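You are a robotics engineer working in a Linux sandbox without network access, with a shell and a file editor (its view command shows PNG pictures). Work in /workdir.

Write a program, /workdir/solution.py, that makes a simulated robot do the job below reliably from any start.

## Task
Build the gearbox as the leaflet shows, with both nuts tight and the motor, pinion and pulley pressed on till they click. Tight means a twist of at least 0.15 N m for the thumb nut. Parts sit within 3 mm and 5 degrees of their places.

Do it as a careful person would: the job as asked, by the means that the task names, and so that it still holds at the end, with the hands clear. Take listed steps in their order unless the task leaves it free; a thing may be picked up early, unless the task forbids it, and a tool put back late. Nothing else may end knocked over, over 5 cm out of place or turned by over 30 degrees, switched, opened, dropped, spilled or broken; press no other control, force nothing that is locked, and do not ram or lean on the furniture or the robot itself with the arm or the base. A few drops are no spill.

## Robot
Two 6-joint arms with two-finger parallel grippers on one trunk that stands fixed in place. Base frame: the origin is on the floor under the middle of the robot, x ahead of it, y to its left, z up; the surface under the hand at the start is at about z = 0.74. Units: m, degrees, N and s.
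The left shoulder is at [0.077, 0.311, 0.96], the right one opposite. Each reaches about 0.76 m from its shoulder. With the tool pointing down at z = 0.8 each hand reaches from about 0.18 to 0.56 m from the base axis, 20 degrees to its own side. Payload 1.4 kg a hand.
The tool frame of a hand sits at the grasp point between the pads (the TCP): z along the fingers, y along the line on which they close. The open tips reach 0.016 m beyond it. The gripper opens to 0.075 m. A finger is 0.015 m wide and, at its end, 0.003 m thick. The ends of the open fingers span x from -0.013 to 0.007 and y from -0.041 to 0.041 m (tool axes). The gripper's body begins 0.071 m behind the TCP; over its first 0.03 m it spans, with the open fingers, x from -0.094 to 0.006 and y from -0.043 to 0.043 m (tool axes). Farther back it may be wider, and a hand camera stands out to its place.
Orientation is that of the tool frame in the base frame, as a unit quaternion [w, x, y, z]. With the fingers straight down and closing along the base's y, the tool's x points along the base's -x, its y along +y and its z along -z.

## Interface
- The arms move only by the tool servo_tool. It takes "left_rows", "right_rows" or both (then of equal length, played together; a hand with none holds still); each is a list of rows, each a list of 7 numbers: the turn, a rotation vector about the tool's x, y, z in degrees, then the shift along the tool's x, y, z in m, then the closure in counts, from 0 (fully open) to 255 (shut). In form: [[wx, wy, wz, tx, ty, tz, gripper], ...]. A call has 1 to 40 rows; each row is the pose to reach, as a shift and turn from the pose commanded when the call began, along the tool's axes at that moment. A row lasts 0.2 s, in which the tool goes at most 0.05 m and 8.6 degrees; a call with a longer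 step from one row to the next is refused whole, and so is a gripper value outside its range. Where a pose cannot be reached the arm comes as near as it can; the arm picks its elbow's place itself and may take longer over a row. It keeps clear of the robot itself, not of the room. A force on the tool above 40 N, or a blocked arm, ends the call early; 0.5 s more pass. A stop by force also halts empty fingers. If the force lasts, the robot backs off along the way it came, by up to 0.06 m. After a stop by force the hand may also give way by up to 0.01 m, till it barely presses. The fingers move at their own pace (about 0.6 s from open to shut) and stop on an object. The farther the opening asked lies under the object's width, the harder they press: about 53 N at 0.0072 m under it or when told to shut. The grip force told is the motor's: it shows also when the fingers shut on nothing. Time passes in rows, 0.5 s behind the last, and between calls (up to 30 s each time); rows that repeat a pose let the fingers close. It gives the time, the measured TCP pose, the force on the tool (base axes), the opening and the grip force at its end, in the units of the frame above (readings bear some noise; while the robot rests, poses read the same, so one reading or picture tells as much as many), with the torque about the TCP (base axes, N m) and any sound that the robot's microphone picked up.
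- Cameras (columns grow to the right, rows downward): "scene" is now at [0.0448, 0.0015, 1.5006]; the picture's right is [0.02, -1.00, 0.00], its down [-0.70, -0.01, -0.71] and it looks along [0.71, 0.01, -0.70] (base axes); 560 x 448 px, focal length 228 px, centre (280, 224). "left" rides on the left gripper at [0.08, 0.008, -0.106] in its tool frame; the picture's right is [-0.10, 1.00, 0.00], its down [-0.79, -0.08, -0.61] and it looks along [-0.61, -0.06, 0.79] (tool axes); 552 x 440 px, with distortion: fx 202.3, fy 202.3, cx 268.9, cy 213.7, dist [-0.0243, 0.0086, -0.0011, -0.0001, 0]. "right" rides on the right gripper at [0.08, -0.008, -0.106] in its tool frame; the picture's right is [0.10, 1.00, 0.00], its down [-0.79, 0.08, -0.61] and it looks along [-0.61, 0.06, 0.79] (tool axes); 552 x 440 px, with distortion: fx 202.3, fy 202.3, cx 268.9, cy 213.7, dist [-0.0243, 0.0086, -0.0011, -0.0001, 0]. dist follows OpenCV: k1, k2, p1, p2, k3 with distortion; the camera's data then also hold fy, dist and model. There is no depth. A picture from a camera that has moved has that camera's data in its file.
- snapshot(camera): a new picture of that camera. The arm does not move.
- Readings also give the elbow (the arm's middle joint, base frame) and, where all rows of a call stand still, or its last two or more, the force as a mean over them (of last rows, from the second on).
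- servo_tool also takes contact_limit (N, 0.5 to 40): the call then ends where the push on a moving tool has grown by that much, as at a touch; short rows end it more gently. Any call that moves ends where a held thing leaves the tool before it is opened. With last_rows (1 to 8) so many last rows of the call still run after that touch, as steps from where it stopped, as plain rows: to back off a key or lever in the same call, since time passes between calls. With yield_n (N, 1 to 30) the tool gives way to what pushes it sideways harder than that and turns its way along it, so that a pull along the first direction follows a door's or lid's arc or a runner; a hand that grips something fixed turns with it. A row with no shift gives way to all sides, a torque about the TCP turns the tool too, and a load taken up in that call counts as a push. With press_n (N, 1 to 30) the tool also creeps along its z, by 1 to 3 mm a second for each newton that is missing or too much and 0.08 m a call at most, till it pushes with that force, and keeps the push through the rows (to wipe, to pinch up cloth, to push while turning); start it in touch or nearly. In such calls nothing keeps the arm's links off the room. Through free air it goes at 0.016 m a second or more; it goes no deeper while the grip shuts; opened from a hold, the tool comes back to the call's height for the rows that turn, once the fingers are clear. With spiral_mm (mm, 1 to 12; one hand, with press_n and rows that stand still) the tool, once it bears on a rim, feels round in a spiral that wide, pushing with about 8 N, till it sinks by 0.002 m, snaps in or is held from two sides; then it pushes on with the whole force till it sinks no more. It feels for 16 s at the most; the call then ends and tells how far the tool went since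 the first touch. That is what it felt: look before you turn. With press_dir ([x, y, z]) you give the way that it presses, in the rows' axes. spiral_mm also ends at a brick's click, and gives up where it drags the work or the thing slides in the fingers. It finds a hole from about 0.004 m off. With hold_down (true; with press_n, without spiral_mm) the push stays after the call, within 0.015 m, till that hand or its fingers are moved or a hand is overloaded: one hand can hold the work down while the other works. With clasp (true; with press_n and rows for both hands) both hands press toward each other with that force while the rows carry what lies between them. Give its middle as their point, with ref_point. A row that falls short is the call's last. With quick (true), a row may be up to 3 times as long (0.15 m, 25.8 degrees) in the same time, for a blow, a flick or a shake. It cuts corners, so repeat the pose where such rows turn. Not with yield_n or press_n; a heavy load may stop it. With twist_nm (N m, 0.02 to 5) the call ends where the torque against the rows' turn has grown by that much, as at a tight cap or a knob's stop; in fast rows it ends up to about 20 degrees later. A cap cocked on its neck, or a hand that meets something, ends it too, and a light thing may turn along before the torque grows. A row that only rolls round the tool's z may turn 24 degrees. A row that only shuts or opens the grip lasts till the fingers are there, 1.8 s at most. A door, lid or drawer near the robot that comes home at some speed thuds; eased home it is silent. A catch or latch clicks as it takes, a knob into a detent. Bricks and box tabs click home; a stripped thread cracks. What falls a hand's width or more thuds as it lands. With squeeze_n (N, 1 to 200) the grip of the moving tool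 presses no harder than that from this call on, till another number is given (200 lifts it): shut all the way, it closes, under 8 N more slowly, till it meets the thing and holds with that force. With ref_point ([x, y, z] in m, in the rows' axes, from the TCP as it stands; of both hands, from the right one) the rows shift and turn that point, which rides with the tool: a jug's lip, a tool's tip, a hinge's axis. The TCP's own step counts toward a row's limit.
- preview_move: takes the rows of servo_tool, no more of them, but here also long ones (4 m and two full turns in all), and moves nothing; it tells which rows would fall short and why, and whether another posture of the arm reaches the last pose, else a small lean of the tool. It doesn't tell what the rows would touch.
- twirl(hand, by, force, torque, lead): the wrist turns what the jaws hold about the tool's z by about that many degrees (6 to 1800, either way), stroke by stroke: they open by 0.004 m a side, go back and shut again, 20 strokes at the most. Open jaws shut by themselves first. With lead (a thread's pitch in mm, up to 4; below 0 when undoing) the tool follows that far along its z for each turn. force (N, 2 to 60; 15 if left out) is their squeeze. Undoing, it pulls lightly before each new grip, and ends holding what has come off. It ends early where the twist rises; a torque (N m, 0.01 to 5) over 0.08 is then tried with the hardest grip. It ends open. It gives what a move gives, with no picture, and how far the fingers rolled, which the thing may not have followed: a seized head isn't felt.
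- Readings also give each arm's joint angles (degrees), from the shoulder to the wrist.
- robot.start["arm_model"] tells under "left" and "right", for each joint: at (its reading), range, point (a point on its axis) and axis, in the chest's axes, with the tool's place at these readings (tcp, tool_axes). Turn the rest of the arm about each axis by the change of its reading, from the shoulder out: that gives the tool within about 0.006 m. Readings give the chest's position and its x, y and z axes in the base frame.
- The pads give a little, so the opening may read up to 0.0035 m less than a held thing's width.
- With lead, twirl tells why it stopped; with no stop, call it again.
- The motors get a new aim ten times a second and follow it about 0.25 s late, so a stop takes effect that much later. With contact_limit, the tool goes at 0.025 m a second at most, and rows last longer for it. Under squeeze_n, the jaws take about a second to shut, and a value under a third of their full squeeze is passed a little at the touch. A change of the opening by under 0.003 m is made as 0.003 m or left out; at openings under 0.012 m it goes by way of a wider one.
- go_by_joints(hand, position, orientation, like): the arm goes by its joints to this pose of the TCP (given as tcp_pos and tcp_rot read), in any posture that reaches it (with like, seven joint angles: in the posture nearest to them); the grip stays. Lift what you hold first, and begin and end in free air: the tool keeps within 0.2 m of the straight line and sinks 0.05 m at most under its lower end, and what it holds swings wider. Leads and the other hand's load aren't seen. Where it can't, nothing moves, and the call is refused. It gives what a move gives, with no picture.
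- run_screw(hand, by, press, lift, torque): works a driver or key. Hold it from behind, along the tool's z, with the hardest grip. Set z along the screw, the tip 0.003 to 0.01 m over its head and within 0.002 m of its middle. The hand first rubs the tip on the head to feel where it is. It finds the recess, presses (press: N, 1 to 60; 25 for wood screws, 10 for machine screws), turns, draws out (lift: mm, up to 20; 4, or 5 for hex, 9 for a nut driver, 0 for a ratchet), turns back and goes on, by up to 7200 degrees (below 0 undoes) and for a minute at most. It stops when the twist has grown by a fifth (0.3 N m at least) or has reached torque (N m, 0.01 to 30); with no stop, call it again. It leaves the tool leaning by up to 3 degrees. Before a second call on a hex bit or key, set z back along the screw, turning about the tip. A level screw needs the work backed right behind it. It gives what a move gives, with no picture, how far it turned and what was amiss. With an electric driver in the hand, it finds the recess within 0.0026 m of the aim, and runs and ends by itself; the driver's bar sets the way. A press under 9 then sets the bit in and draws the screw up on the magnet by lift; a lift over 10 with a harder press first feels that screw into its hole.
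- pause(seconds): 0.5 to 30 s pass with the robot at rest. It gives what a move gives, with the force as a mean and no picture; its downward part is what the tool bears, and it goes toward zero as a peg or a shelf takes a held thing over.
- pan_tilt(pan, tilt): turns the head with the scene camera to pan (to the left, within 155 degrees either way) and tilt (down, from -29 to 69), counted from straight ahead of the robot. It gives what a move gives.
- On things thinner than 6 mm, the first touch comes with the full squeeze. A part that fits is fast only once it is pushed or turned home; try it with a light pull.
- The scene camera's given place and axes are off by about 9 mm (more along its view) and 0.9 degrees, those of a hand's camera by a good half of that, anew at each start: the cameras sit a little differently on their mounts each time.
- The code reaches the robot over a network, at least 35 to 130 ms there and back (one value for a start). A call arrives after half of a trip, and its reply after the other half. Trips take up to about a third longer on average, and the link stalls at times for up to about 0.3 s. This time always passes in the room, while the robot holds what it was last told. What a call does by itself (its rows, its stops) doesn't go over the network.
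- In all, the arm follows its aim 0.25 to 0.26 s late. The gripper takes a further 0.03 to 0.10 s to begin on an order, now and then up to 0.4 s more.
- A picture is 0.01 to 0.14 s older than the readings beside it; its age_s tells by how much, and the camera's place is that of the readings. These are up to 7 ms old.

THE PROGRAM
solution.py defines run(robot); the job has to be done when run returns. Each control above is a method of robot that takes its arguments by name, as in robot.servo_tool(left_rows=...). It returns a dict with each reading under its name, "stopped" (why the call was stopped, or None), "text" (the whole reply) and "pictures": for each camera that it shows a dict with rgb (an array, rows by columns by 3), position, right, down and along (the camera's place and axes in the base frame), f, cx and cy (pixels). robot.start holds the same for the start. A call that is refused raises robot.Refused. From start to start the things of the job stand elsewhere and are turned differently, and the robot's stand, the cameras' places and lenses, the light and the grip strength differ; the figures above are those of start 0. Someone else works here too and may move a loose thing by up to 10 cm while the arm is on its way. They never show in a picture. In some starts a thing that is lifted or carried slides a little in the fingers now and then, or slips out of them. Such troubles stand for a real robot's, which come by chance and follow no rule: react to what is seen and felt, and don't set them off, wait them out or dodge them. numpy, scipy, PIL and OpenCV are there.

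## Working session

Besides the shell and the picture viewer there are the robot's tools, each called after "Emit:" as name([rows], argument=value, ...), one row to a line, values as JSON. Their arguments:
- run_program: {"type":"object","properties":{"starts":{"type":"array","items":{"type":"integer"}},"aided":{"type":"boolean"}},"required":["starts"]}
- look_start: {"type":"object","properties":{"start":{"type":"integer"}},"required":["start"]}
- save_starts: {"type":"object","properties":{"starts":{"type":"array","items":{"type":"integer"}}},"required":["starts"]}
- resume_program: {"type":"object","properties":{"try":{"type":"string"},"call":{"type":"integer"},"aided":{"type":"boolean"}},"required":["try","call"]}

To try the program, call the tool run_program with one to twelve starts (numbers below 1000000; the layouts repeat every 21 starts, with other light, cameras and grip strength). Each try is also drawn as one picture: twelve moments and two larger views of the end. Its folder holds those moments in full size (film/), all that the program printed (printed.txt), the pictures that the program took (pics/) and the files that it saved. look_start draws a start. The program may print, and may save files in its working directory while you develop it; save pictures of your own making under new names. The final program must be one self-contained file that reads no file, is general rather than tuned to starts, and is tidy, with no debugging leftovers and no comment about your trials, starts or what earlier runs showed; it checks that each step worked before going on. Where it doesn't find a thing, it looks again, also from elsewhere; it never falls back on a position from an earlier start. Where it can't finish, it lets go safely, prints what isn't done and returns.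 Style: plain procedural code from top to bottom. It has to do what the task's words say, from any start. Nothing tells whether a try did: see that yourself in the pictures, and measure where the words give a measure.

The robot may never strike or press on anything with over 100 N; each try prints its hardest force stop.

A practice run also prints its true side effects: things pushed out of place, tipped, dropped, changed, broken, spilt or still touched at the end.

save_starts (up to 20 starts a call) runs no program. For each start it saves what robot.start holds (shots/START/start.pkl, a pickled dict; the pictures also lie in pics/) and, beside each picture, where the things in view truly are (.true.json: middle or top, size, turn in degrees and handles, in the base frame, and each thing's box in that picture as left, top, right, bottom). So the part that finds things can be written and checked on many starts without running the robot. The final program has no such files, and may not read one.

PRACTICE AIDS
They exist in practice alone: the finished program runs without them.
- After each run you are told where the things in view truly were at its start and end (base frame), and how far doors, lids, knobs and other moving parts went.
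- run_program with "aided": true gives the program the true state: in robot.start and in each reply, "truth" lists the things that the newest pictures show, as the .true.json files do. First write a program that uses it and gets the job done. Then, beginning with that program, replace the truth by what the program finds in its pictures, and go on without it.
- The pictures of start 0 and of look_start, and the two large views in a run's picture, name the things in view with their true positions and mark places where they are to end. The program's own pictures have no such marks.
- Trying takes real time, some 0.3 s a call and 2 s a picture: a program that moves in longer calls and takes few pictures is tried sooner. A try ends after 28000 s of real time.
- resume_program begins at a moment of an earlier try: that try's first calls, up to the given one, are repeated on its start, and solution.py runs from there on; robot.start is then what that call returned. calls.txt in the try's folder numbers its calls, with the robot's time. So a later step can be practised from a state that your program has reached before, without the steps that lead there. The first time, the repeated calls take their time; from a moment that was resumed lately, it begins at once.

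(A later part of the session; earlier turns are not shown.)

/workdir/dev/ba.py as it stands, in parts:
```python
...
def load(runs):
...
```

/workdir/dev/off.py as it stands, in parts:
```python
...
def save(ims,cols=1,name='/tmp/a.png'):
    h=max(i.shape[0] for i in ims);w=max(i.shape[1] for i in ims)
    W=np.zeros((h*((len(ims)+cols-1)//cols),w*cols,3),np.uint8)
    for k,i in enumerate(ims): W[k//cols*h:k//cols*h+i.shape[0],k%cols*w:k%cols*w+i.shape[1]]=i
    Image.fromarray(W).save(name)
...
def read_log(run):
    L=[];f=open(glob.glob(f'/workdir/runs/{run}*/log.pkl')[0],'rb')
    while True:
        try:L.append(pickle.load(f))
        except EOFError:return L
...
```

```bash
cd /workdir && cut -c1-230 runs/009_start1/dev.txt
```

```text
[13 16] ===== motor left 0 28 2.4875470185189243 37.9908010968474
[22 28] pick motor [-94.74 164.9    0.  ] off [ 0.51 -0.21  0.79]
[23 29] gap 18.599999999999998 51.4
[25 30] lifted [-0.87 -0.36] err [ 0.76 -0.39  0.58] tilt 0 yaw -90.0
[30 38] hover [-1.29 -1.01 24.8 ] [-1.3  -1.   24.78] sd [0.22 0.1  0.15] tilt [-0.23  0.  ] [ 0.69 81.  ] [ 0.57 21.  ] err [ 0.53 -0.05 -0.22] tilt 1 yaw -90.0
[35 42] ready [-0.92 -1.63 14.39] [-0.95 -1.63 14.42] sd [0.2  0.09 0.14] tilt [-0.08 -0.03] [ 0.74 81.  ] [ 0.46 35.  ] err [0.9  0.33 0.42] tilt 2 yaw -90.0
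[37 45] ready2 [ 0.05 -0.04 15.22] F [-1.7, 0.8, -0.6] lead [-0.34 -0.09 -0.88  0.63 -0.44 -0.37] gap 18.599999999999998 []
[38 47] down [ 1.69  0.1  10.72] F [1.0, -0.1, 2.3] lead [-0.19  0.84  0.62 -0.6  -0.24 -0.29] gap 18.599999999999998 []
[40 47] stuck [ 1.64 -0.73 11.36] [ 1.58 -0.72 11.39] sd [0.18 0.08 0.12] tilt [-0.38  0.28] [ 0.65 62.  ] [ 0.78 18.  ] err [0.34 0.33 0.39] tilt 1 yaw -90.0
[41 51] wiggle1.5 [-0.72 -0.82  6.14] F [0.1, -0.6, 0.2] lead [-0.1   0.61  0.16  1.96 -0.25 -0.25] gap 18.599999999999998 []
[42 52] seat [0.33 0.59 1.52] F [-2.4, 0.3, 3.8] lead [-0.22  0.79  0.23 -0.36 -0.22 -0.13] gap 18.599999999999998 []
[43 53] press3 [ 0.05 -0.57  1.32] F [5.6, -2.1, 3.7] lead [-0.06  1.18  0.76  0.91 -0.21  0.15] gap 18.599999999999998 []
[44 54] press6 [-0.64 -0.92  0.53] F [0.3, 0.5, 6.1] lead [-0.06  2.23  1.31  2.   -0.3   0.09] gap 18.599999999999998 []
[45 55] press10 [-1.67 -1.1  -0.64] F [0.1, 0.6, 9.5] lead [-0.1   3.56  2.14  3.3  -0.52  0.02] gap 18.599999999999998 []
[46 56] press14 [-3.33 -1.55 -3.12] F [-0.7, 0.9, 13.1] lead [-0.19  4.85  2.72  4.79 -0.72 -0.01] gap 18.599999999999998 ['heard: snap']
[47 57] press18 [-4.54 -0.87 -4.58] F [-2.5, -0.1, 16.5] lead [-0.16  6.11  3.59  5.82 -0.96 -0.02] gap 18.599999999999998 []
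[48 58] press22 [-5.    0.04 -5.46] F [-2.9, 0.9, 20.3] lead [-0.05  7.4   4.47  6.8  -1.1   0.05] gap 18.599999999999998 []
[49 60] press26 [-7.63  0.66 -8.18] F [-1.3, 1.2, 23.6] lead [-0.04  8.49  5.41  7.48 -1.16  0.06] gap 18.599999999999998 []
[50 60] press30 [ -9.6    1.25 -13.91] F [-1.8, -0.3, 25.7] lead [-0.07  9.17  6.24  8.2  -1.35 -0.01] gap 18.599999999999998 []
[51 60] STOP stopped in row 2 (left hand): the arm was blocked (hand on something outside); the commanded pose is now the measured one []
[51 62] press35 [-1.24 -1.25 -2.69] F [-2.5, 0.4, 4.3] lead [0. 0. 0. 0. 0. 0.] gap 18.599999999999998 []
[51 62] ['clock: 61.8', 'left_tcp_pos: [0.5433, 0.0854, 0.8057]', 'left_tcp_rot: [0.239, 0.025, 0.971, 0.001]'] ['stopped', 'text', 'clock', 'left_tcp_pos', 'left_tcp_rot', 'left_ft_force', 'left_moment', 'left_finger_gap', 'left_
[53 62] pressed [-0.02  0.03 -1.9 ] [-0.01  0.02 -1.91] sd [0.18 0.08 0.12] tilt [-0.1   0.02] [ 0.22 45.  ] [ 0.23 13.  ] err [-0.2   0.02 -1.91] tilt 0 yaw -90.0
[54 64] relax [-0.06 -0.36 -1.51] F [-4.7, 2.9, 2.7] lead [-0.01 -0.19  0.03 -0.19  0.03 -0.04] gap 18.599999999999998 []
[58 67] left [ 0.07 -0.1   0.13] [ 0.13 -0.08  0.11] sd [0.47 0.32 0.31] tilt [0.01 0.25] [ 0.42 57.  ] [ 0.56 27.  ] err [-0.06 -0.    0.11] tilt 0 yaw -90.0
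[58 67] ===== pinion left -10 34 3.1131639264070623 45.65368411901051
[70 84] pick pinion [-34.96 165.21   8.  ] off [ 0.99 -0.12 -0.15]
[71 85] gap 10.200000000000001 52.1
[73 86] lifted [ 1.21 -0.04] err [ 0.53 -0.27 -0.23] tilt 1 yaw -88.0
[78 94] hover [-2.86 -1.87 13.82] [-2.93 -1.86 13.87] sd [0.3  0.15 0.18] tilt [0.87 0.35] [ 0.88 26.  ] [ 0.77 13.  ] err [ 0.9   0.19 -0.13] tilt 1 yaw -88.0
[83 97] ready [-0.55 -1.   10.79] [-0.58 -0.99 10.81] sd [0.27 0.14 0.15] tilt [0.1  0.08] [ 0.85 26.  ] [ 0.75 16.  ] err [ 0.16  0.04 -0.19] tilt 0 yaw -88.0
[89 104] ready2 [-1.44  0.59 11.79] F [0.9, -0.4, -1.3] lead [-0.06 -2.24  0.2  -1.25  0.46 -0.29] gap 10.200000000000001 []
[90 106] down [0.87 0.05 7.52] F [-0.8, 1.1, 4.8] lead [-0.1   0.02  0.42 -1.62  0.33 -0.14] gap 10.200000000000001 []
[92 106] stuck [ 0.77 -0.49  8.44] [ 0.74 -0.48  8.46] sd [0.23 0.13 0.13] tilt [-0.49 -0.08] [ 0.84 25.  ] [ 0.81 16.  ] err [ 0.41 -0.46  0.46] tilt 1 yaw -88.0
[93 110] wiggle1.5 [-0.99 -0.89  1.6 ] F [3.9, -1.8, 3.9] lead [-0.08  0.33  0.58  2.29 -0.1  -0.09] gap 10.200000000000001 ['heard: snap']
[94 111] seat [0.29 0.77 1.68] F [-2.4, 1.2, 4.1] lead [-0.16 -0.27  0.72 -0.52  0.14 -0.26] gap 10.200000000000001 []
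[95 112] press3 [-0.94 -0.18  0.79] F [-1.6, 2.1, 6.3] lead [0.03 1.04 1.17 0.84 0.03 0.08] gap 10.200000000000001 []
[96 113] press6 [-1.34 -0.17 -0.01] F [-3.5, 3.0, 10.2] lead [ 0.    2.11  1.68  2.71 -0.19  0.06] gap 10.200000000000001 []
[97 114] press10 [-2.66 -1.33 -1.2 ] F [-2.1, 1.1, 12.8] lead [-0.15  3.33  2.85  4.56 -0.42  0.08] gap 10.200000000000001 []
[98 115] press14 [-3.9  -0.42 -2.58] F [-0.5, 0.3, 18.1] lead [-0.06  4.69  3.69  6.49 -0.57  0.07] gap 10.200000000000001 []
[99 116] press18 [-6.26  0.61 -5.77] F [-1.3, -0.2, 20.4] lead [-0.03  6.07  3.97  8.9  -0.62  0.38] gap 9.9 []
[100 116] STOP stopped in row 2 (left hand): the arm was blocked; the commanded pose is now the measured one []
[100 118] press22 [ 1.04 -1.61  1.73] F [-1.0, 1.1, 4.2] lead [0. 0. 0. 0. 0. 0.] gap 9.9 []
[100 118] ['clock: 117.6', 'left_tcp_pos: [0.5415, 0.085, 0.8209]', 'left_tcp_rot: [0.311, 0.118, 0.943, -0.022]'] ['stopped', 'text', 'clock', 'left_tcp_pos', 'left_tcp_rot', 'left_ft_force', 'left_moment', 'left_finger_gap', 'le
[102 118] pressed [ 1.37 -0.44  1.78] [ 1.33 -0.43  1.79] sd [0.22 0.13 0.12] tilt [-0.49 -0.26] [ 0.6 25. ] [ 0.38 16.  ] err [ 0.01 -0.43 -0.21] tilt 0 yaw -84.0
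[103 120] relax [ 1.58 -0.24  2.88] F [1.5, -0.3, -0.4] lead [ 0.02 -1.14 -0.19 -0.55  0.28 -0.05] gap 9.9 []
[107 123] left [ 1.38 -0.53  2.07] [ 0.78 -0.35  2.49] sd [0.3  0.22 0.28] tilt [-0.54 -0.51] [ 0.77 48.  ] [ 0.61 31.  ] err [-0.52 -0.39  0.49] tilt 0 yaw -88.0
[107 123] ===== long spacer left -90 28 2.653987936244685 22.497017430779906
[118 140] pick long spacer [ 25.13 165.08   0.  ] off [-2.99  0.85 -4.31]
[119 141] gap 10.8 51.8
[121 143] lifted [-0.19  0.01] err [0.67 0.11 0.43] tilt 0 yaw -90.0
[126 150] hover [-3.21  2.48 39.69] [-3.21  3.03 39.95] sd [0.11 0.18 0.15] tilt [ 0.15 -0.3 ] [ 0.82 22.  ] [ 1. 14.] err [-0.4  -0.02  0.45] tilt 0 yaw -90.0
[130 153] ready [-0.06  0.58 36.25] [-0.06  0.66 36.29] sd [0.09 0.16 0.13] tilt [ 0.03 -0.15] [ 0.71 21.  ] [ 0.85 13.  ] err [-0.27  0.62  0.79] tilt 0 yaw -90.0
[131 155] ready2 [-0.2  -0.48 36.25] F [-11.1, 4.6, -0.4] lead [ 0.17 -0.1  -1.11 -0.53  0.07 -0.63] gap 10.8 []
[132 157] down [ 0.02 -0.37 25.44] F [-1.7, 0.3, 1.4] lead [ 0.14  0.3  -0.95 -0.18  0.34 -0.37] gap 10.8 []
[133 159] seat [-0.19 -0.16  0.47] F [3.4, -1.1, 2.2] lead [ 0.03  0.53 -0.95 -0.31  0.28 -0.39] gap 10.8 []
[134 160] press3 [-0.76 -0.15 -0.18] F [0.0, 0.4, 4.4] lead [-0.04  1.31  0.14  0.84  0.67 -0.21] gap 10.8 []
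[136 160] pressed [ 0.04 -0.18  0.3 ] [ 0.04 -0.15  0.28] sd [0.09 0.13 0.11] tilt [-0.16 -0.08] [0. 0.] [ 0.87 15.  ] err [-0.18 -0.17 -0.22] tilt 0 yaw -90.0
[137 162] relax [ 0.29 -0.59  2.06] F [-4.1, 2.4, -1.2] lead [-0.07 -0.76 -0.69 -0.6   0.33 -0.19] gap 10.8 []
[141 165] left [ 0.26 -0.59  2.04] [ 0.18 -0.22  0.03] sd [0.51 0.2  0.25] tilt [-0.3   0.46] [0. 0.] [ 0.88 33.  ] err [-0.07 -0.16  0.53] tilt 0 yaw -90.0
[141 165] ===== short spacer left -20 34 2.9999999999999964 44.754948073884705
[149 179] pick short spacer [ 85.39 165.1    0.  ] off [ 0.8   0.69 -0.07]
[150 180] gap 10.200000000000001 52.2
[152 182] lifted [-0.19  0.06] err [ 0.65 -0.39 -0.09] tilt 0 yaw -89.0
[157 189] hover [-0.63 -0.93 37.91] [-0.84 -0.84 38.02] sd [0.25 0.14 0.15] tilt [0.18 0.35] [ 0.79 19.  ] [ 0.71 14.  ] err [-0.01  0.16  0.52] tilt 0 yaw -89.0
[165 195] ready [-0.   -1.17 27.77] [-0.05 -1.15 27.8 ] sd [0.21 0.12 0.13] tilt [0.11 0.  ] [ 0.84 19.  ] [ 0.8 10. ] err [-0.22 -0.19  0.3 ] tilt 0 yaw -89.0
[169 200] ready2 [ 0.17 -0.27 27.17] F [-0.5, 0.5, -1.3] lead [-0.09 -1.49 -0.23 -0.08  0.74 -0.29] gap 10.200000000000001 []
[170 202] down [ 1.14 -1.19 26.29] F [0.7, -0.3, 4.5] lead [-0.11  0.53  0.28 -1.87  0.62 -0.7 ] gap 10.200000000000001 []
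[172 202] stuck [ 1.43 -0.9  26.9 ] [ 1.39 -0.89 26.93] sd [0.2  0.11 0.12] tilt [-0.27  0.24] [ 0.89 19.  ] [ 0.7 10. ] err [0.19 0.09 0.43] tilt 1 yaw -89.0
[173 206] wiggle1.5 [-1.86 -0.81 14.75] F [-0.1, 0.2, 0.9] lead [-0.04  0.46 -0.34  3.47  0.13 -0.41] gap 10.200000000000001 []
[174 208] seat [-0.66 -0.26  0.65] F [4.4, -2.0, 1.7] lead [-0.22  0.24 -0.2  -1.31  0.54 -0.83] gap 10.200000000000001 []
[175 209] press3 [-1.74 -1.46 -0.53] F [2.3, -1.6, 4.9] lead [-0.14  1.19  0.5   1.81  0.06 -0.15] gap 10.200000000000001 []
[177 209] pressed [ 0.07 -0.23  0.02] [ 0.07 -0.23  0.02] sd [0.18 0.11 0.11] tilt [-0.14  0.07] [ 0.69 16.  ] [ 0.92 12.  ] err [ 0.87 -0.26 -0.48] tilt 0 yaw -89.0
[178 211] relax [1.35 0.47 1.41] F [-3.1, 2.5, -0.1] lead [-0.06 -0.74 -0.61 -0.58  0.08 -0.55] gap 10.200000000000001 []
[182 214] left [ 0.79 -0.45 -0.81] [ 0.25 -0.23 -0.51] sd [0.26 0.17 0.21] tilt [-0.5  -0.22] [ 0.97 32.  ] [ 0.78 18.  ] err [ 1.01 -0.29 -0.01] tilt 0 yaw -89.0
[182 214] ===== red gear right 20 34 5.957427031902256 35.28007027427589
[191 228] pick red gear [ -85.2  -244.74    0.  ] off [ 0.74  0.36 -0.79]
[192 230] gap 9.9 51.5
[194 231] lifted [ 0.27 -0.1 ] err [-0.73  0.6   0.04] tilt 1 yaw -90.0
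[199 239] hover [ 0.44 -0.31 30.94] [ 0.31 -0.38 30.99] sd [0.17 0.11 0.13] tilt [0.47 0.  ] [  0.84 159.  ] [ 0.89 81.  ] err [ 0.32  0.58 -0.01] tilt 0 yaw -90.0
[207 245] ready [ 0.26 -0.01 23.47] [ 0.21 -0.04 23.51] sd [0.14 0.09 0.11] tilt [-0.14  0.07] [  0.81 162.  ] [ 0.89 94.  ] err [-0.05 -0.05  0.51] tilt 1 yaw -90.0
[207 245] ready2 [ 0.21 -0.04 23.51] F [1.7, 0.7, 0.2] lead [ 0.53  1.49  1.   -0.69 -0.45  0.18] gap 9.9 []
[208 248] down [-0.42 -0.07 12.76] F [-1.7, -1.0, 0.9] lead [ 0.44  1.56  1.14 -1.39 -0.34  0.12] gap 9.9 []
[209 250] seat [ 0.3  -0.08  1.12] F [-0.4, -0.6, 2.5] lead [ 0.44  2.01  0.8  -1.11 -0.3   0.13] gap 9.9 []
[210 251] press3 [ 0.42 -1.97  1.84] F [-1.4, -1.0, 0.3] lead [ 0.19  1.35  0.93  1.31 -0.23 -0.19] gap 9.9 []
[212 251] pressed [-0.33 -0.07  1.81] [-0.32 -0.07  1.81] sd [0.11 0.07 0.09] tilt [0.07 0.02] [  0.75 161.  ] [ 0.95 86.  ] err [ 0.5  -0.09 -0.2 ] tilt 1 yaw -90.0
[213 253] relax [0.57 0.33 2.23] F [-3.0, -1.3, -0.3] lead [ 0.24  0.76  0.91 -1.13 -0.18 -0.32] gap 9.9 []
[217 257] left [0.05 0.13 0.87] [-0.08  0.08  1.04] sd [0.17 0.13 0.13] tilt [0.03 0.05] [  0.79 196.  ] [  0.94 116.  ] err [0.71 0.07 0.04] tilt 0 yaw -90.0
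[217 257] ===== blue gear left -80 34 5.961866393247757 30.092701822798823
[226 271] pick blue gear [-84.83 244.96   0.  ] off [ 0.54  0.63 -0.38]
[227 273] gap 42.0 51.9
[229 274] lifted [ 0.66 -0.9 ] err [-0.45  0.69  0.56] tilt 0 yaw -90.0
[234 283] hover [ 0.15 -1.05 27.64] [ 0.14 -0.99 27.68] sd [0.14 0.32 0.14] tilt [0.09 0.25] [  0.86 111.  ] [ 0.51 74.  ] err [-0.08  0.01 -0.32] tilt 1 yaw -90.0
[237 284] ready [-0.45 -0.53 18.99] [-0.46 -0.51 19.  ] sd [0.12 0.22 0.11] tilt [0.33 0.08] [  0.91 113.  ] [ 0.58 72.  ] err [ 0.35 -0.53  0.  ] tilt 1 yaw -90.0
[237 284] ready2 [-0.46 -0.51 19.  ] F [-0.9, 0.9, 1.1] lead [ 0.06 -0.29  0.49 -1.68  0.81 -0.63] gap 42.0 []
[238 287] down [-0.69 -0.79  9.43] F [-1.3, 0.9, 1.1] lead [ 0.02  0.22 -0.85 -0.42  0.76 -0.56] gap 42.0 []
[239 289] seat [ 0.05 -0.9   0.06] F [4.5, -1.5, 3.6] lead [-0.16  0.33 -0.71 -0.48  0.64 -0.56] gap 42.0 []
[240 290] press3 [-1.18 -1.14 -0.51] F [5.3, -2.4, 5.8] lead [-0.11  1.77 -0.8   2.53  0.9  -0.37] gap 42.0 []
[242 290] pressed [-0.1  -0.25 -0.06] [-0.13 -0.08  0.02] sd [0.12 0.18 0.1 ] tilt [-0.37  0.28] [ 0.63 90.  ] [ 0.71 63.  ] err [ 0.59 -0.08  0.02] tilt 1 yaw -90.0
[243 292] relax [ 0.88 -0.31  1.29] F [5.4, -2.2, 0.3] lead [-0.04 -0.55 -0.66 -0.56  0.11 -0.23] gap 42.0 []
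[247 295] left [ 0.3 -0.3  0.1] [0.25 0.05 0.3 ] sd [0.22 0.24 0.16] tilt [-0.56 -0.31] [  0.75 120.  ] [ 0.79 80.  ] err [ 0.95 -0.01  0.3 ] tilt 0 yaw -90.0
```

View /workdir/runs/009_start1/film.png

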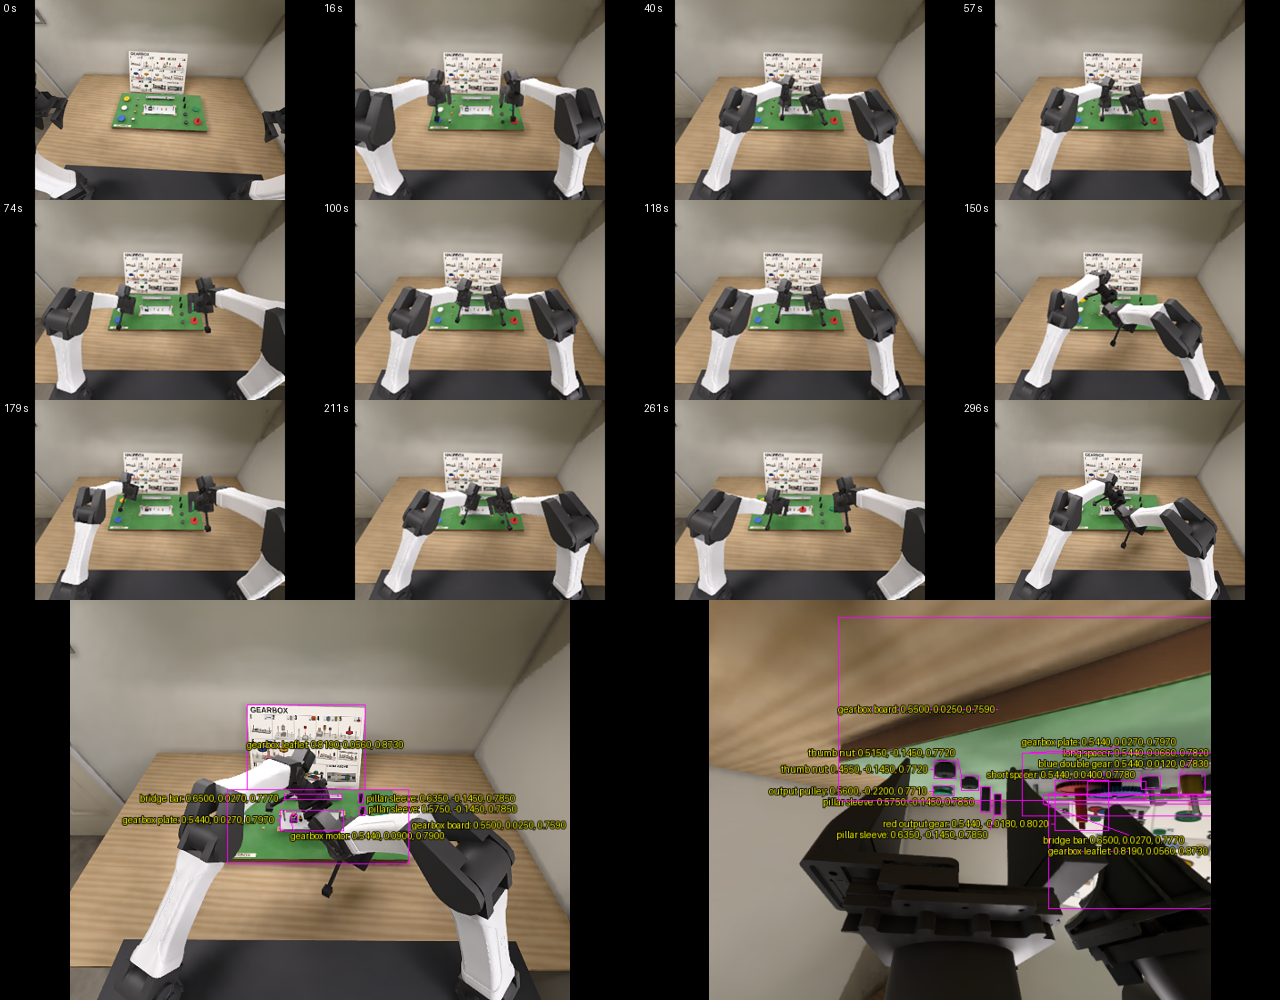

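```bash
cd /workdir && ls runs/009_start1/pics | grep png | tr '\n' ' ' | cut -c1-2500; cat > dev/m2.py <<'E'
# m2.py RUN cols scale crop names...
import sys,glob
from PIL import Image,ImageDraw
run,cols,k,crop=sys.argv[1],int(sys.argv[2]),float(sys.argv[3]),eval(sys.argv[4])
ims=[]
for n in sys.argv[5:]:
    c=crop
    if ':' in n: n,c=n.split(':');c=eval(c)
    f=sorted(glob.glob(f'/workdir/runs/{run}*/pics/{int(n):03d}_*.png'))[0]
    im=Image.open(f).convert('RGB')
    if 'scene' not in f: im=im.rotate(180)
    if c: im=im.crop(c)
    im=im.resize((int(im.width*k),int(im.height*k)),Image.BICUBIC);ImageDraw.Draw(im).text((2,2),f.split('/')[-1],fill=(255,0,255));ims.append(im)
w,h=max(i.width for i in ims),max(i.height for i in ims)
W=Image.new('RGB',(w*cols,h*((len(ims)+cols-1)//cols)))
for j,i in enumerate(ims):W.paste(i,(j%cols*w,j//cols*h))
W.save('/tmp/a.png')
E
python3 - <<'E'
import sys;sys.path.insert(0,'/workdir/dev')
from off import *
L=read_log('009_start1')
print(list(L[45][2]));print(L[45][2]['text'][:1500]); print(L[45][2].get('heard'))
for i,(n,k,r,a) in enumerate(L):
    if 'heard' in r.get('text',''): print(i,n,[l for l in r['text'].split('\n') if 'heard' in l], r.get('heard'))
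E
python3 dev/m2.py 009 2 2.5 "(130,170,430,370)" 105 106 215 216 245 246
```

```text
000_left.png 000_right.png 000_scene.png 004_scene.png 006_left.png 009_left.png 011_right.png 014_right.png 017_left.png 022_left.png 028_left.png 031_right.png 033_left.png 034_right.png 039_left.png 040_right.png 045_left.png 046_right.png 060_left.png 061_right.png 066_left.png 067_right.png 072_left.png 079_left.png 086_left.png 088_right.png 091_left.png 092_right.png 096_left.png 097_right.png 107_left.png 108_right.png 118_left.png 120_right.png 124_left.png 125_right.png 129_left.png 132_left.png 142_left.png 144_right.png 147_left.png 148_right.png 151_left.png 152_right.png 158_left.png 159_right.png 163_left.png 164_right.png 168_left.png 170_left.png 177_left.png 179_right.png 182_left.png 183_right.png 190_left.png 191_right.png 198_left.png 199_right.png 203_left.png 204_right.png 209_left.png 210_right.png 213_right.png 217_right.png 223_right.png 226_left.png 228_right.png 229_left.png 236_right.png 237_left.png 242_right.png 243_left.png 247_right.png 248_left.png 252_left.png 255_left.png 261_left.png 264_right.png 266_left.png 267_right.png 269_left.png 270_right.png 274_left.png 275_right.png 280_left.png 281_right.png 
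['stopped', 'text', 'clock', 'left_tcp_pos', 'left_tcp_rot', 'left_ft_force', 'left_moment', 'left_finger_gap', 'left_finger_force', 'left_joint angles', 'left_elbow', 'right_tcp_pos', 'right_tcp_rot', 'right_ft_force', 'right_moment', 'right_finger_gap', 'right_finger_force', 'right_joint angles', 'right_elbow', "left joints allow a turn about the tool's z of", 'chest position', 'chest axes', 'head pan, tilt', 'heard', 'truth', 'pictures']
clock: 56.3
left_tcp_pos: [0.5416, 0.0853, 0.8052]
left_tcp_rot: [0.235, 0.027, 0.972, 0.001]
left_ft_force: [-0.7, 0.9, 13.1]
left_moment: [0.01, -0.01, -0.07]
left_finger_gap: 0.0186
left_finger_force: 52.3
left_joint angles: [25.8, 51.0, 0.0, 72.6, 31.2, 100.9, 20.2]
left_elbow: [0.263, 0.202, 1.126]
right_tcp_pos: [0.5265, -0.0652, 0.8155]
right_tcp_rot: [0.329, -0.249, 0.909, 0.066]
right_ft_force: [-0.8, 0.3, 0.7]
right_moment: [-0.05, 0.03, -0.01]
right_finger_gap: 0.075
right_finger_force: 0.0
right_joint angles: [27.1, 40.0, 0.0, 95.5, 5.2, 90.3, -3.6]
right_elbow: [0.229, -0.213, 1.1619]
left joints allow a turn about the tool's z of: [30.0, -100.0]
chest position: [-0.0002, 0.0, 0.9601]
chest axes: [[1.0, 0.0, 0.0002], [0.0, 1.0, 0.0], [-0.0002, 0.0, 1.0]]
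head pan, tilt: [0.1, 50.1]
heard: snap
snap
45 servo_tool ['heard: snap'] snap
92 servo_tool ['heard: snap'] snapTraceback (most recent call last):
  File "/workdir/dev/m2.py", line 9, in <module>
    f=sorted(glob.glob(f'/workdir/runs/{run}*/pics/{int(n):03d}_*.png'))[0]
      ~~~~~~~~~~~~~~~~~~~~~~~~~~~~~~~~~~~~~~~~~~~~~~~~~~~~~~~~~~~~~~~~~~^^^
IndexError: list index out of range
```

View /tmp/a.png

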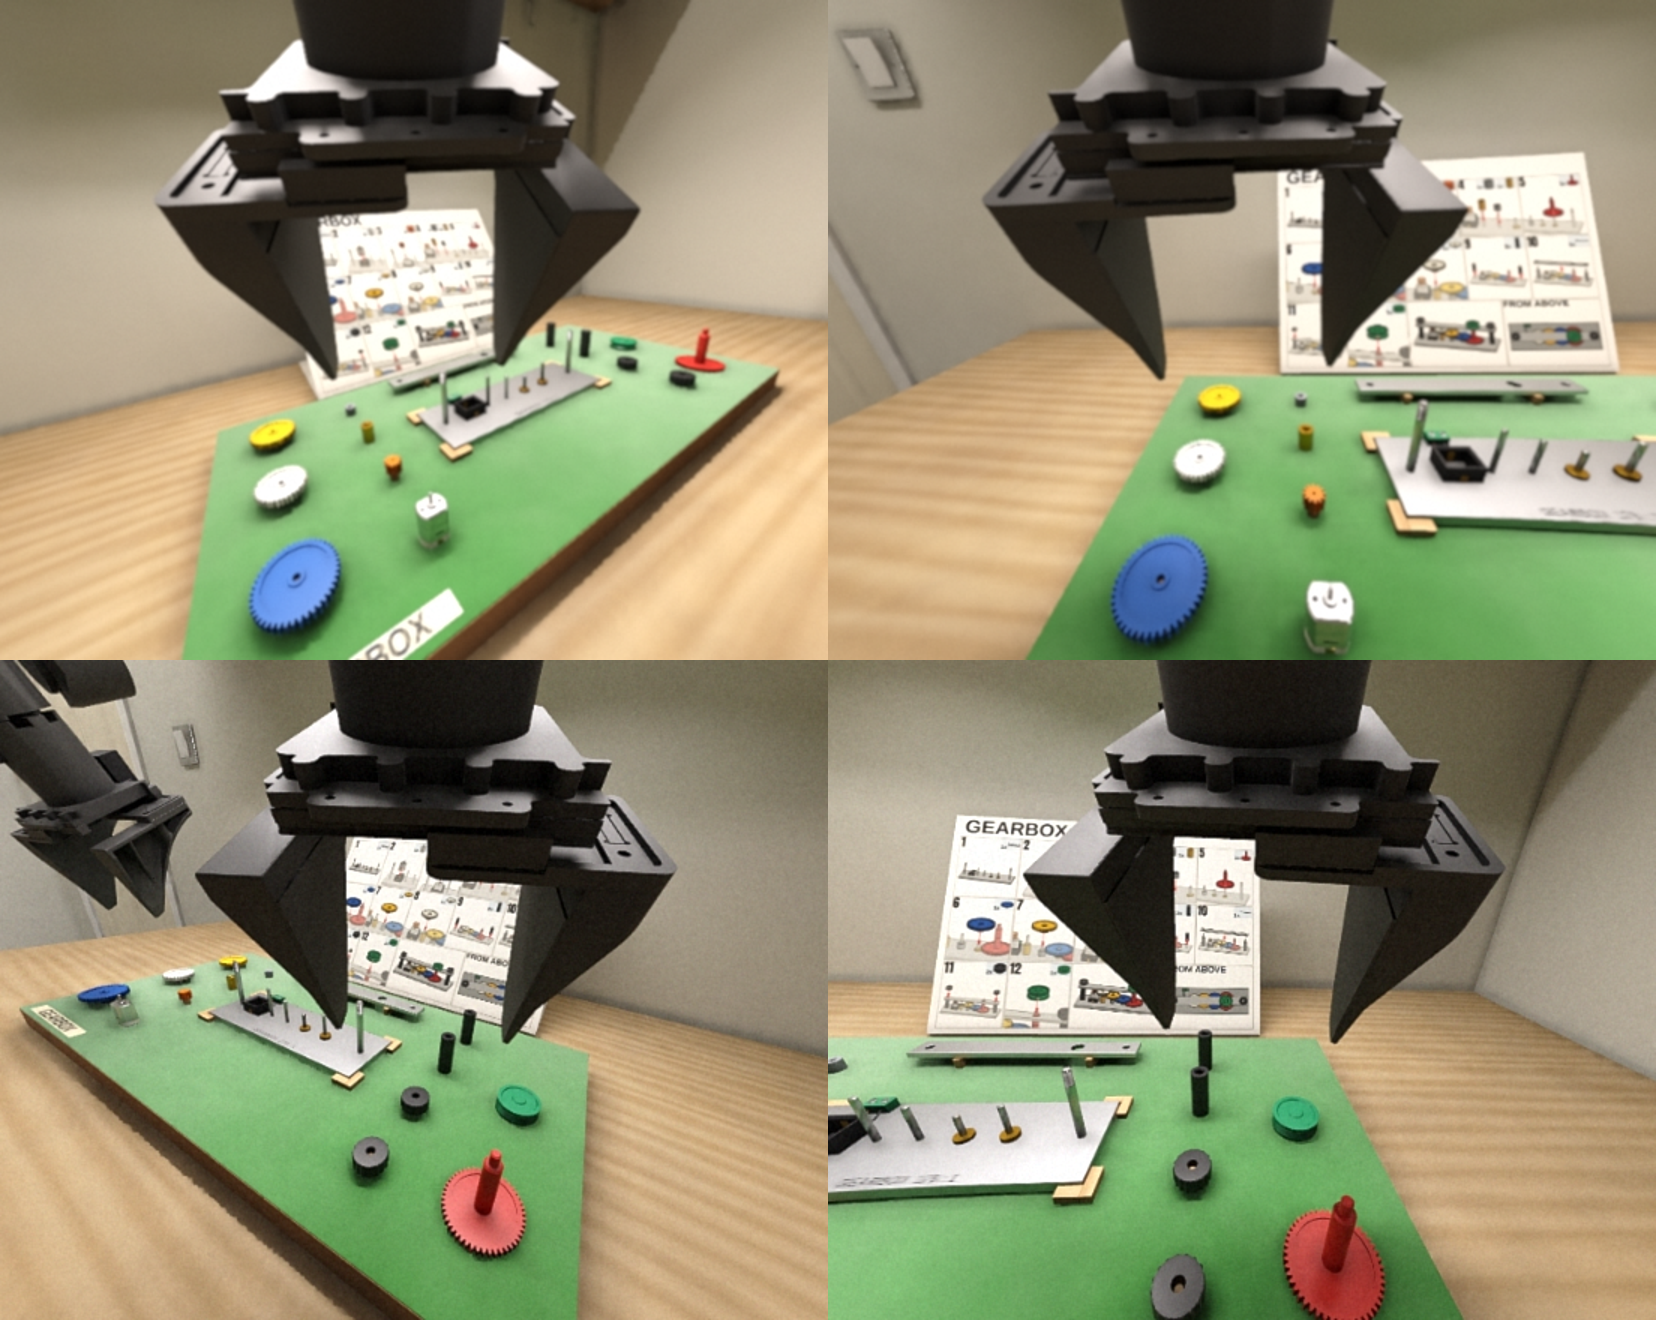

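```bash
cd /workdir && rm /tmp/a.png; cat > dev/m2.py <<'E'
# m2.py RUN cols scale crop logindex[:crop]...   (the last snapshot at or before that note number; negative crop size centres on bright/none)
import sys,glob,pickle,os
from PIL import Image,ImageDraw
run,cols,k,crop=sys.argv[1],int(sys.argv[2]),float(sys.argv[3]),eval(sys.argv[4])
d=glob.glob(f'/workdir/runs/{run}*')[0]
L=[];f=open(d+'/log.pkl','rb')
while True:
    try:L.append(pickle.load(f))
    except EOFError:break
snaps=[i for i,x in enumerate(L) if x[0]=='snapshot']
ims=[]
for n in sys.argv[5:]:
    c=crop
    if ':' in n: n,c=n.split(':');c=eval(c)
    i=max(j for j in snaps if j<int(n));cam=L[i][1]['camera']
    fs=[f for f in sorted(glob.glob(f'{d}/pics/*_{cam}.png'),key=lambda f:int(os.path.basename(f).split('_')[0]))][1:]
    f=fs[sum(1 for x in L[1:i] if cam in x[2].get('pictures',{}))]
    im=Image.open(f).convert('RGB')
    if 'scene' not in f: im=im.rotate(180)
    if c: im=im.crop(c)
    im=im.resize((int(im.width*k),int(im.height*k)),Image.BICUBIC);ImageDraw.Draw(im).text((2,2),'%d %s'%(i+1,cam),fill=(255,0,255));ims.append(im)
w,h=max(i.width for i in ims),max(i.height for i in ims)
W=Image.new('RGB',(w*cols,h*((len(ims)+cols-1)//cols)))
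for j,i in enumerate(ims):W.paste(i,(j%cols*w,j//cols*h))
W.save('/tmp/a.png')
E
python3 dev/m2.py 009 2 2.5 "(130,170,430,370)" 106 107 216 217 246 247 && echo ok
```

```text
ok
```

View /tmp/a.png

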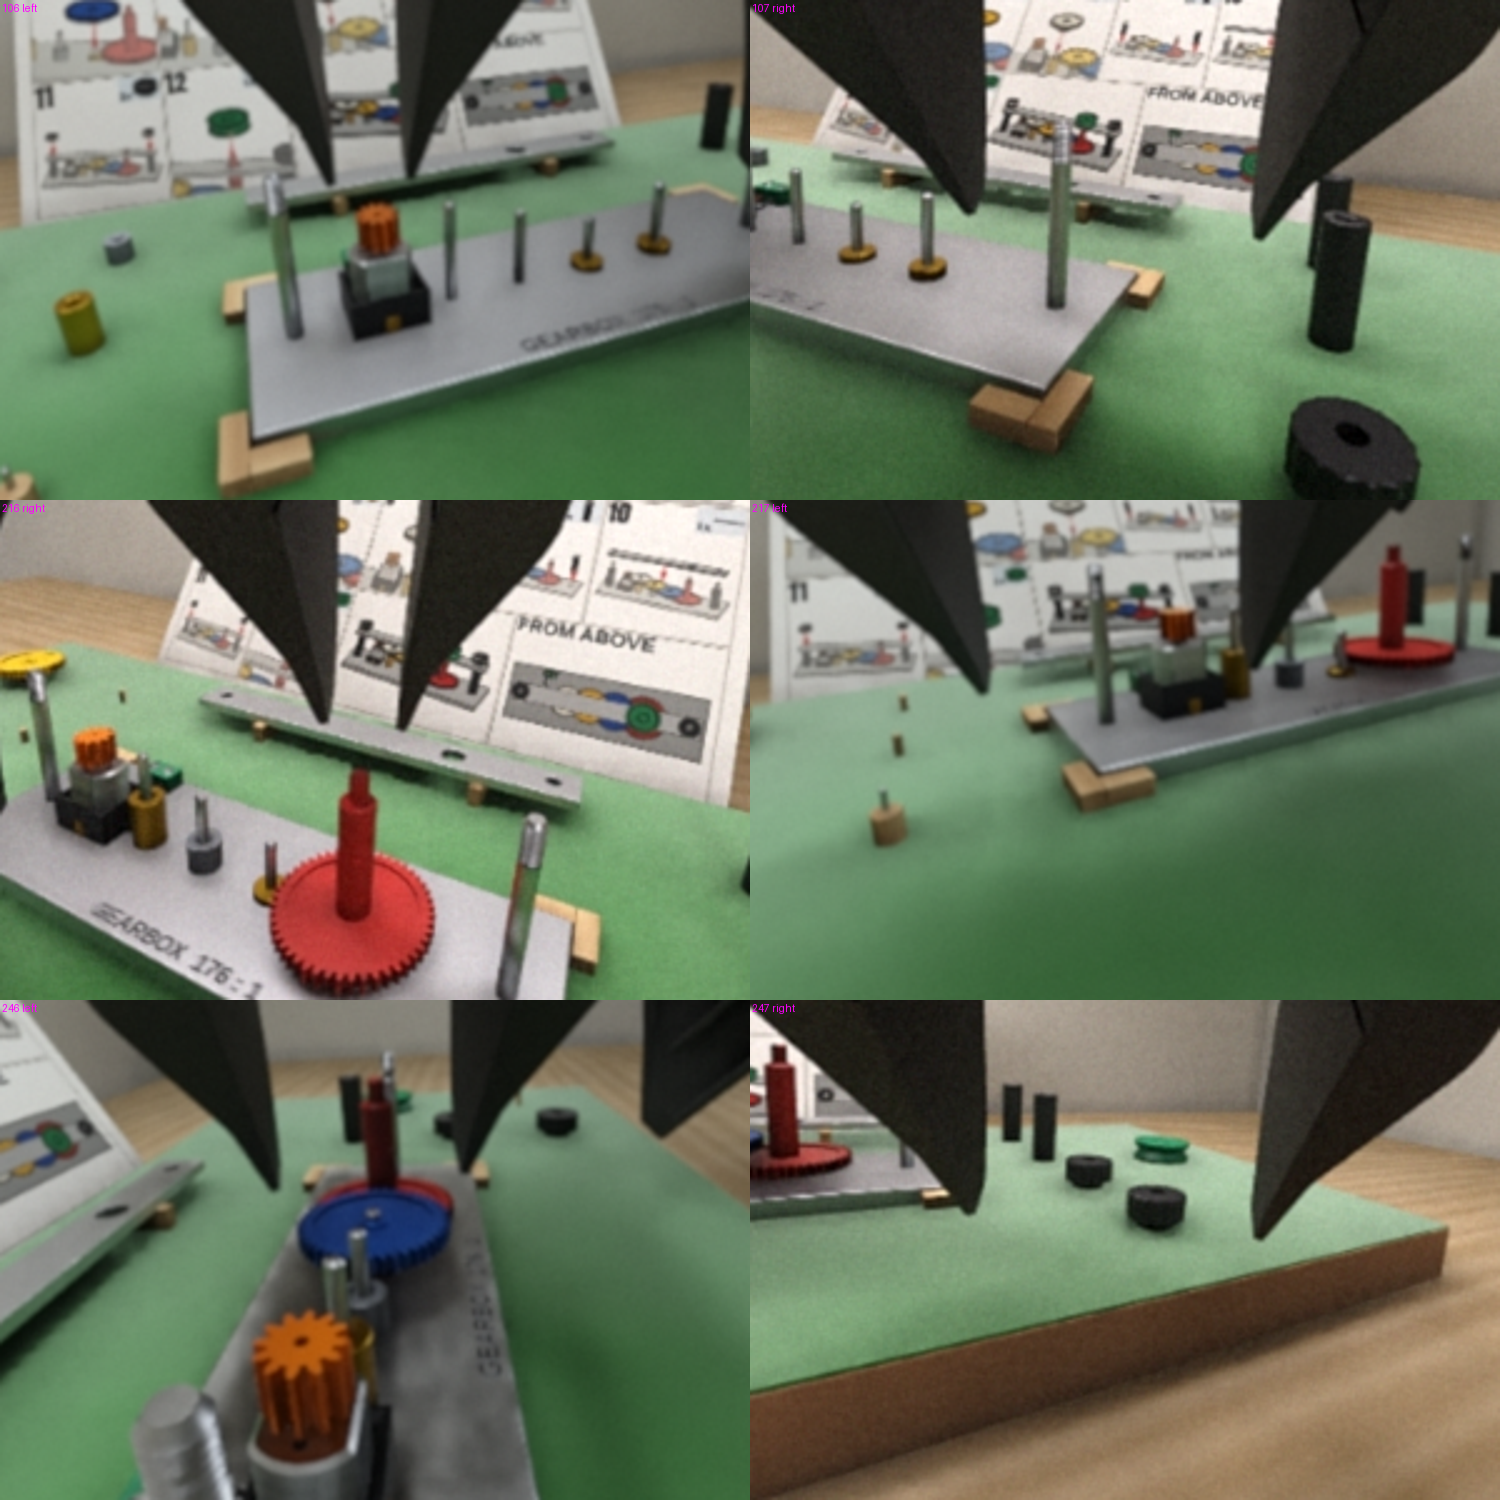

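```bash
cd /workdir && ls runs/009_start1/film && python3 -c "
from PIL import Image
import glob
fs=sorted(glob.glob('runs/009_start1/film/*.png'))
ims=[Image.open(fs[i]) for i in (1,7,11,9)];print(ims[0].size)
W=Image.new('RGB',(1400,1000))
for k,i in enumerate(ims):W.paste(i.crop((140,140,420,340)).resize((700,500),Image.BICUBIC),(k%2*700,k//2*500))
W.save('/tmp/a.png')"
```

```text
00_0s.png
01_16s.png
02_40s.png
03_57s.png
04_74s.png
05_100s.png
06_118s.png
07_150s.png
08_179s.png
09_211s.png
10_261s.png
11_296s.png
(640, 400)
```

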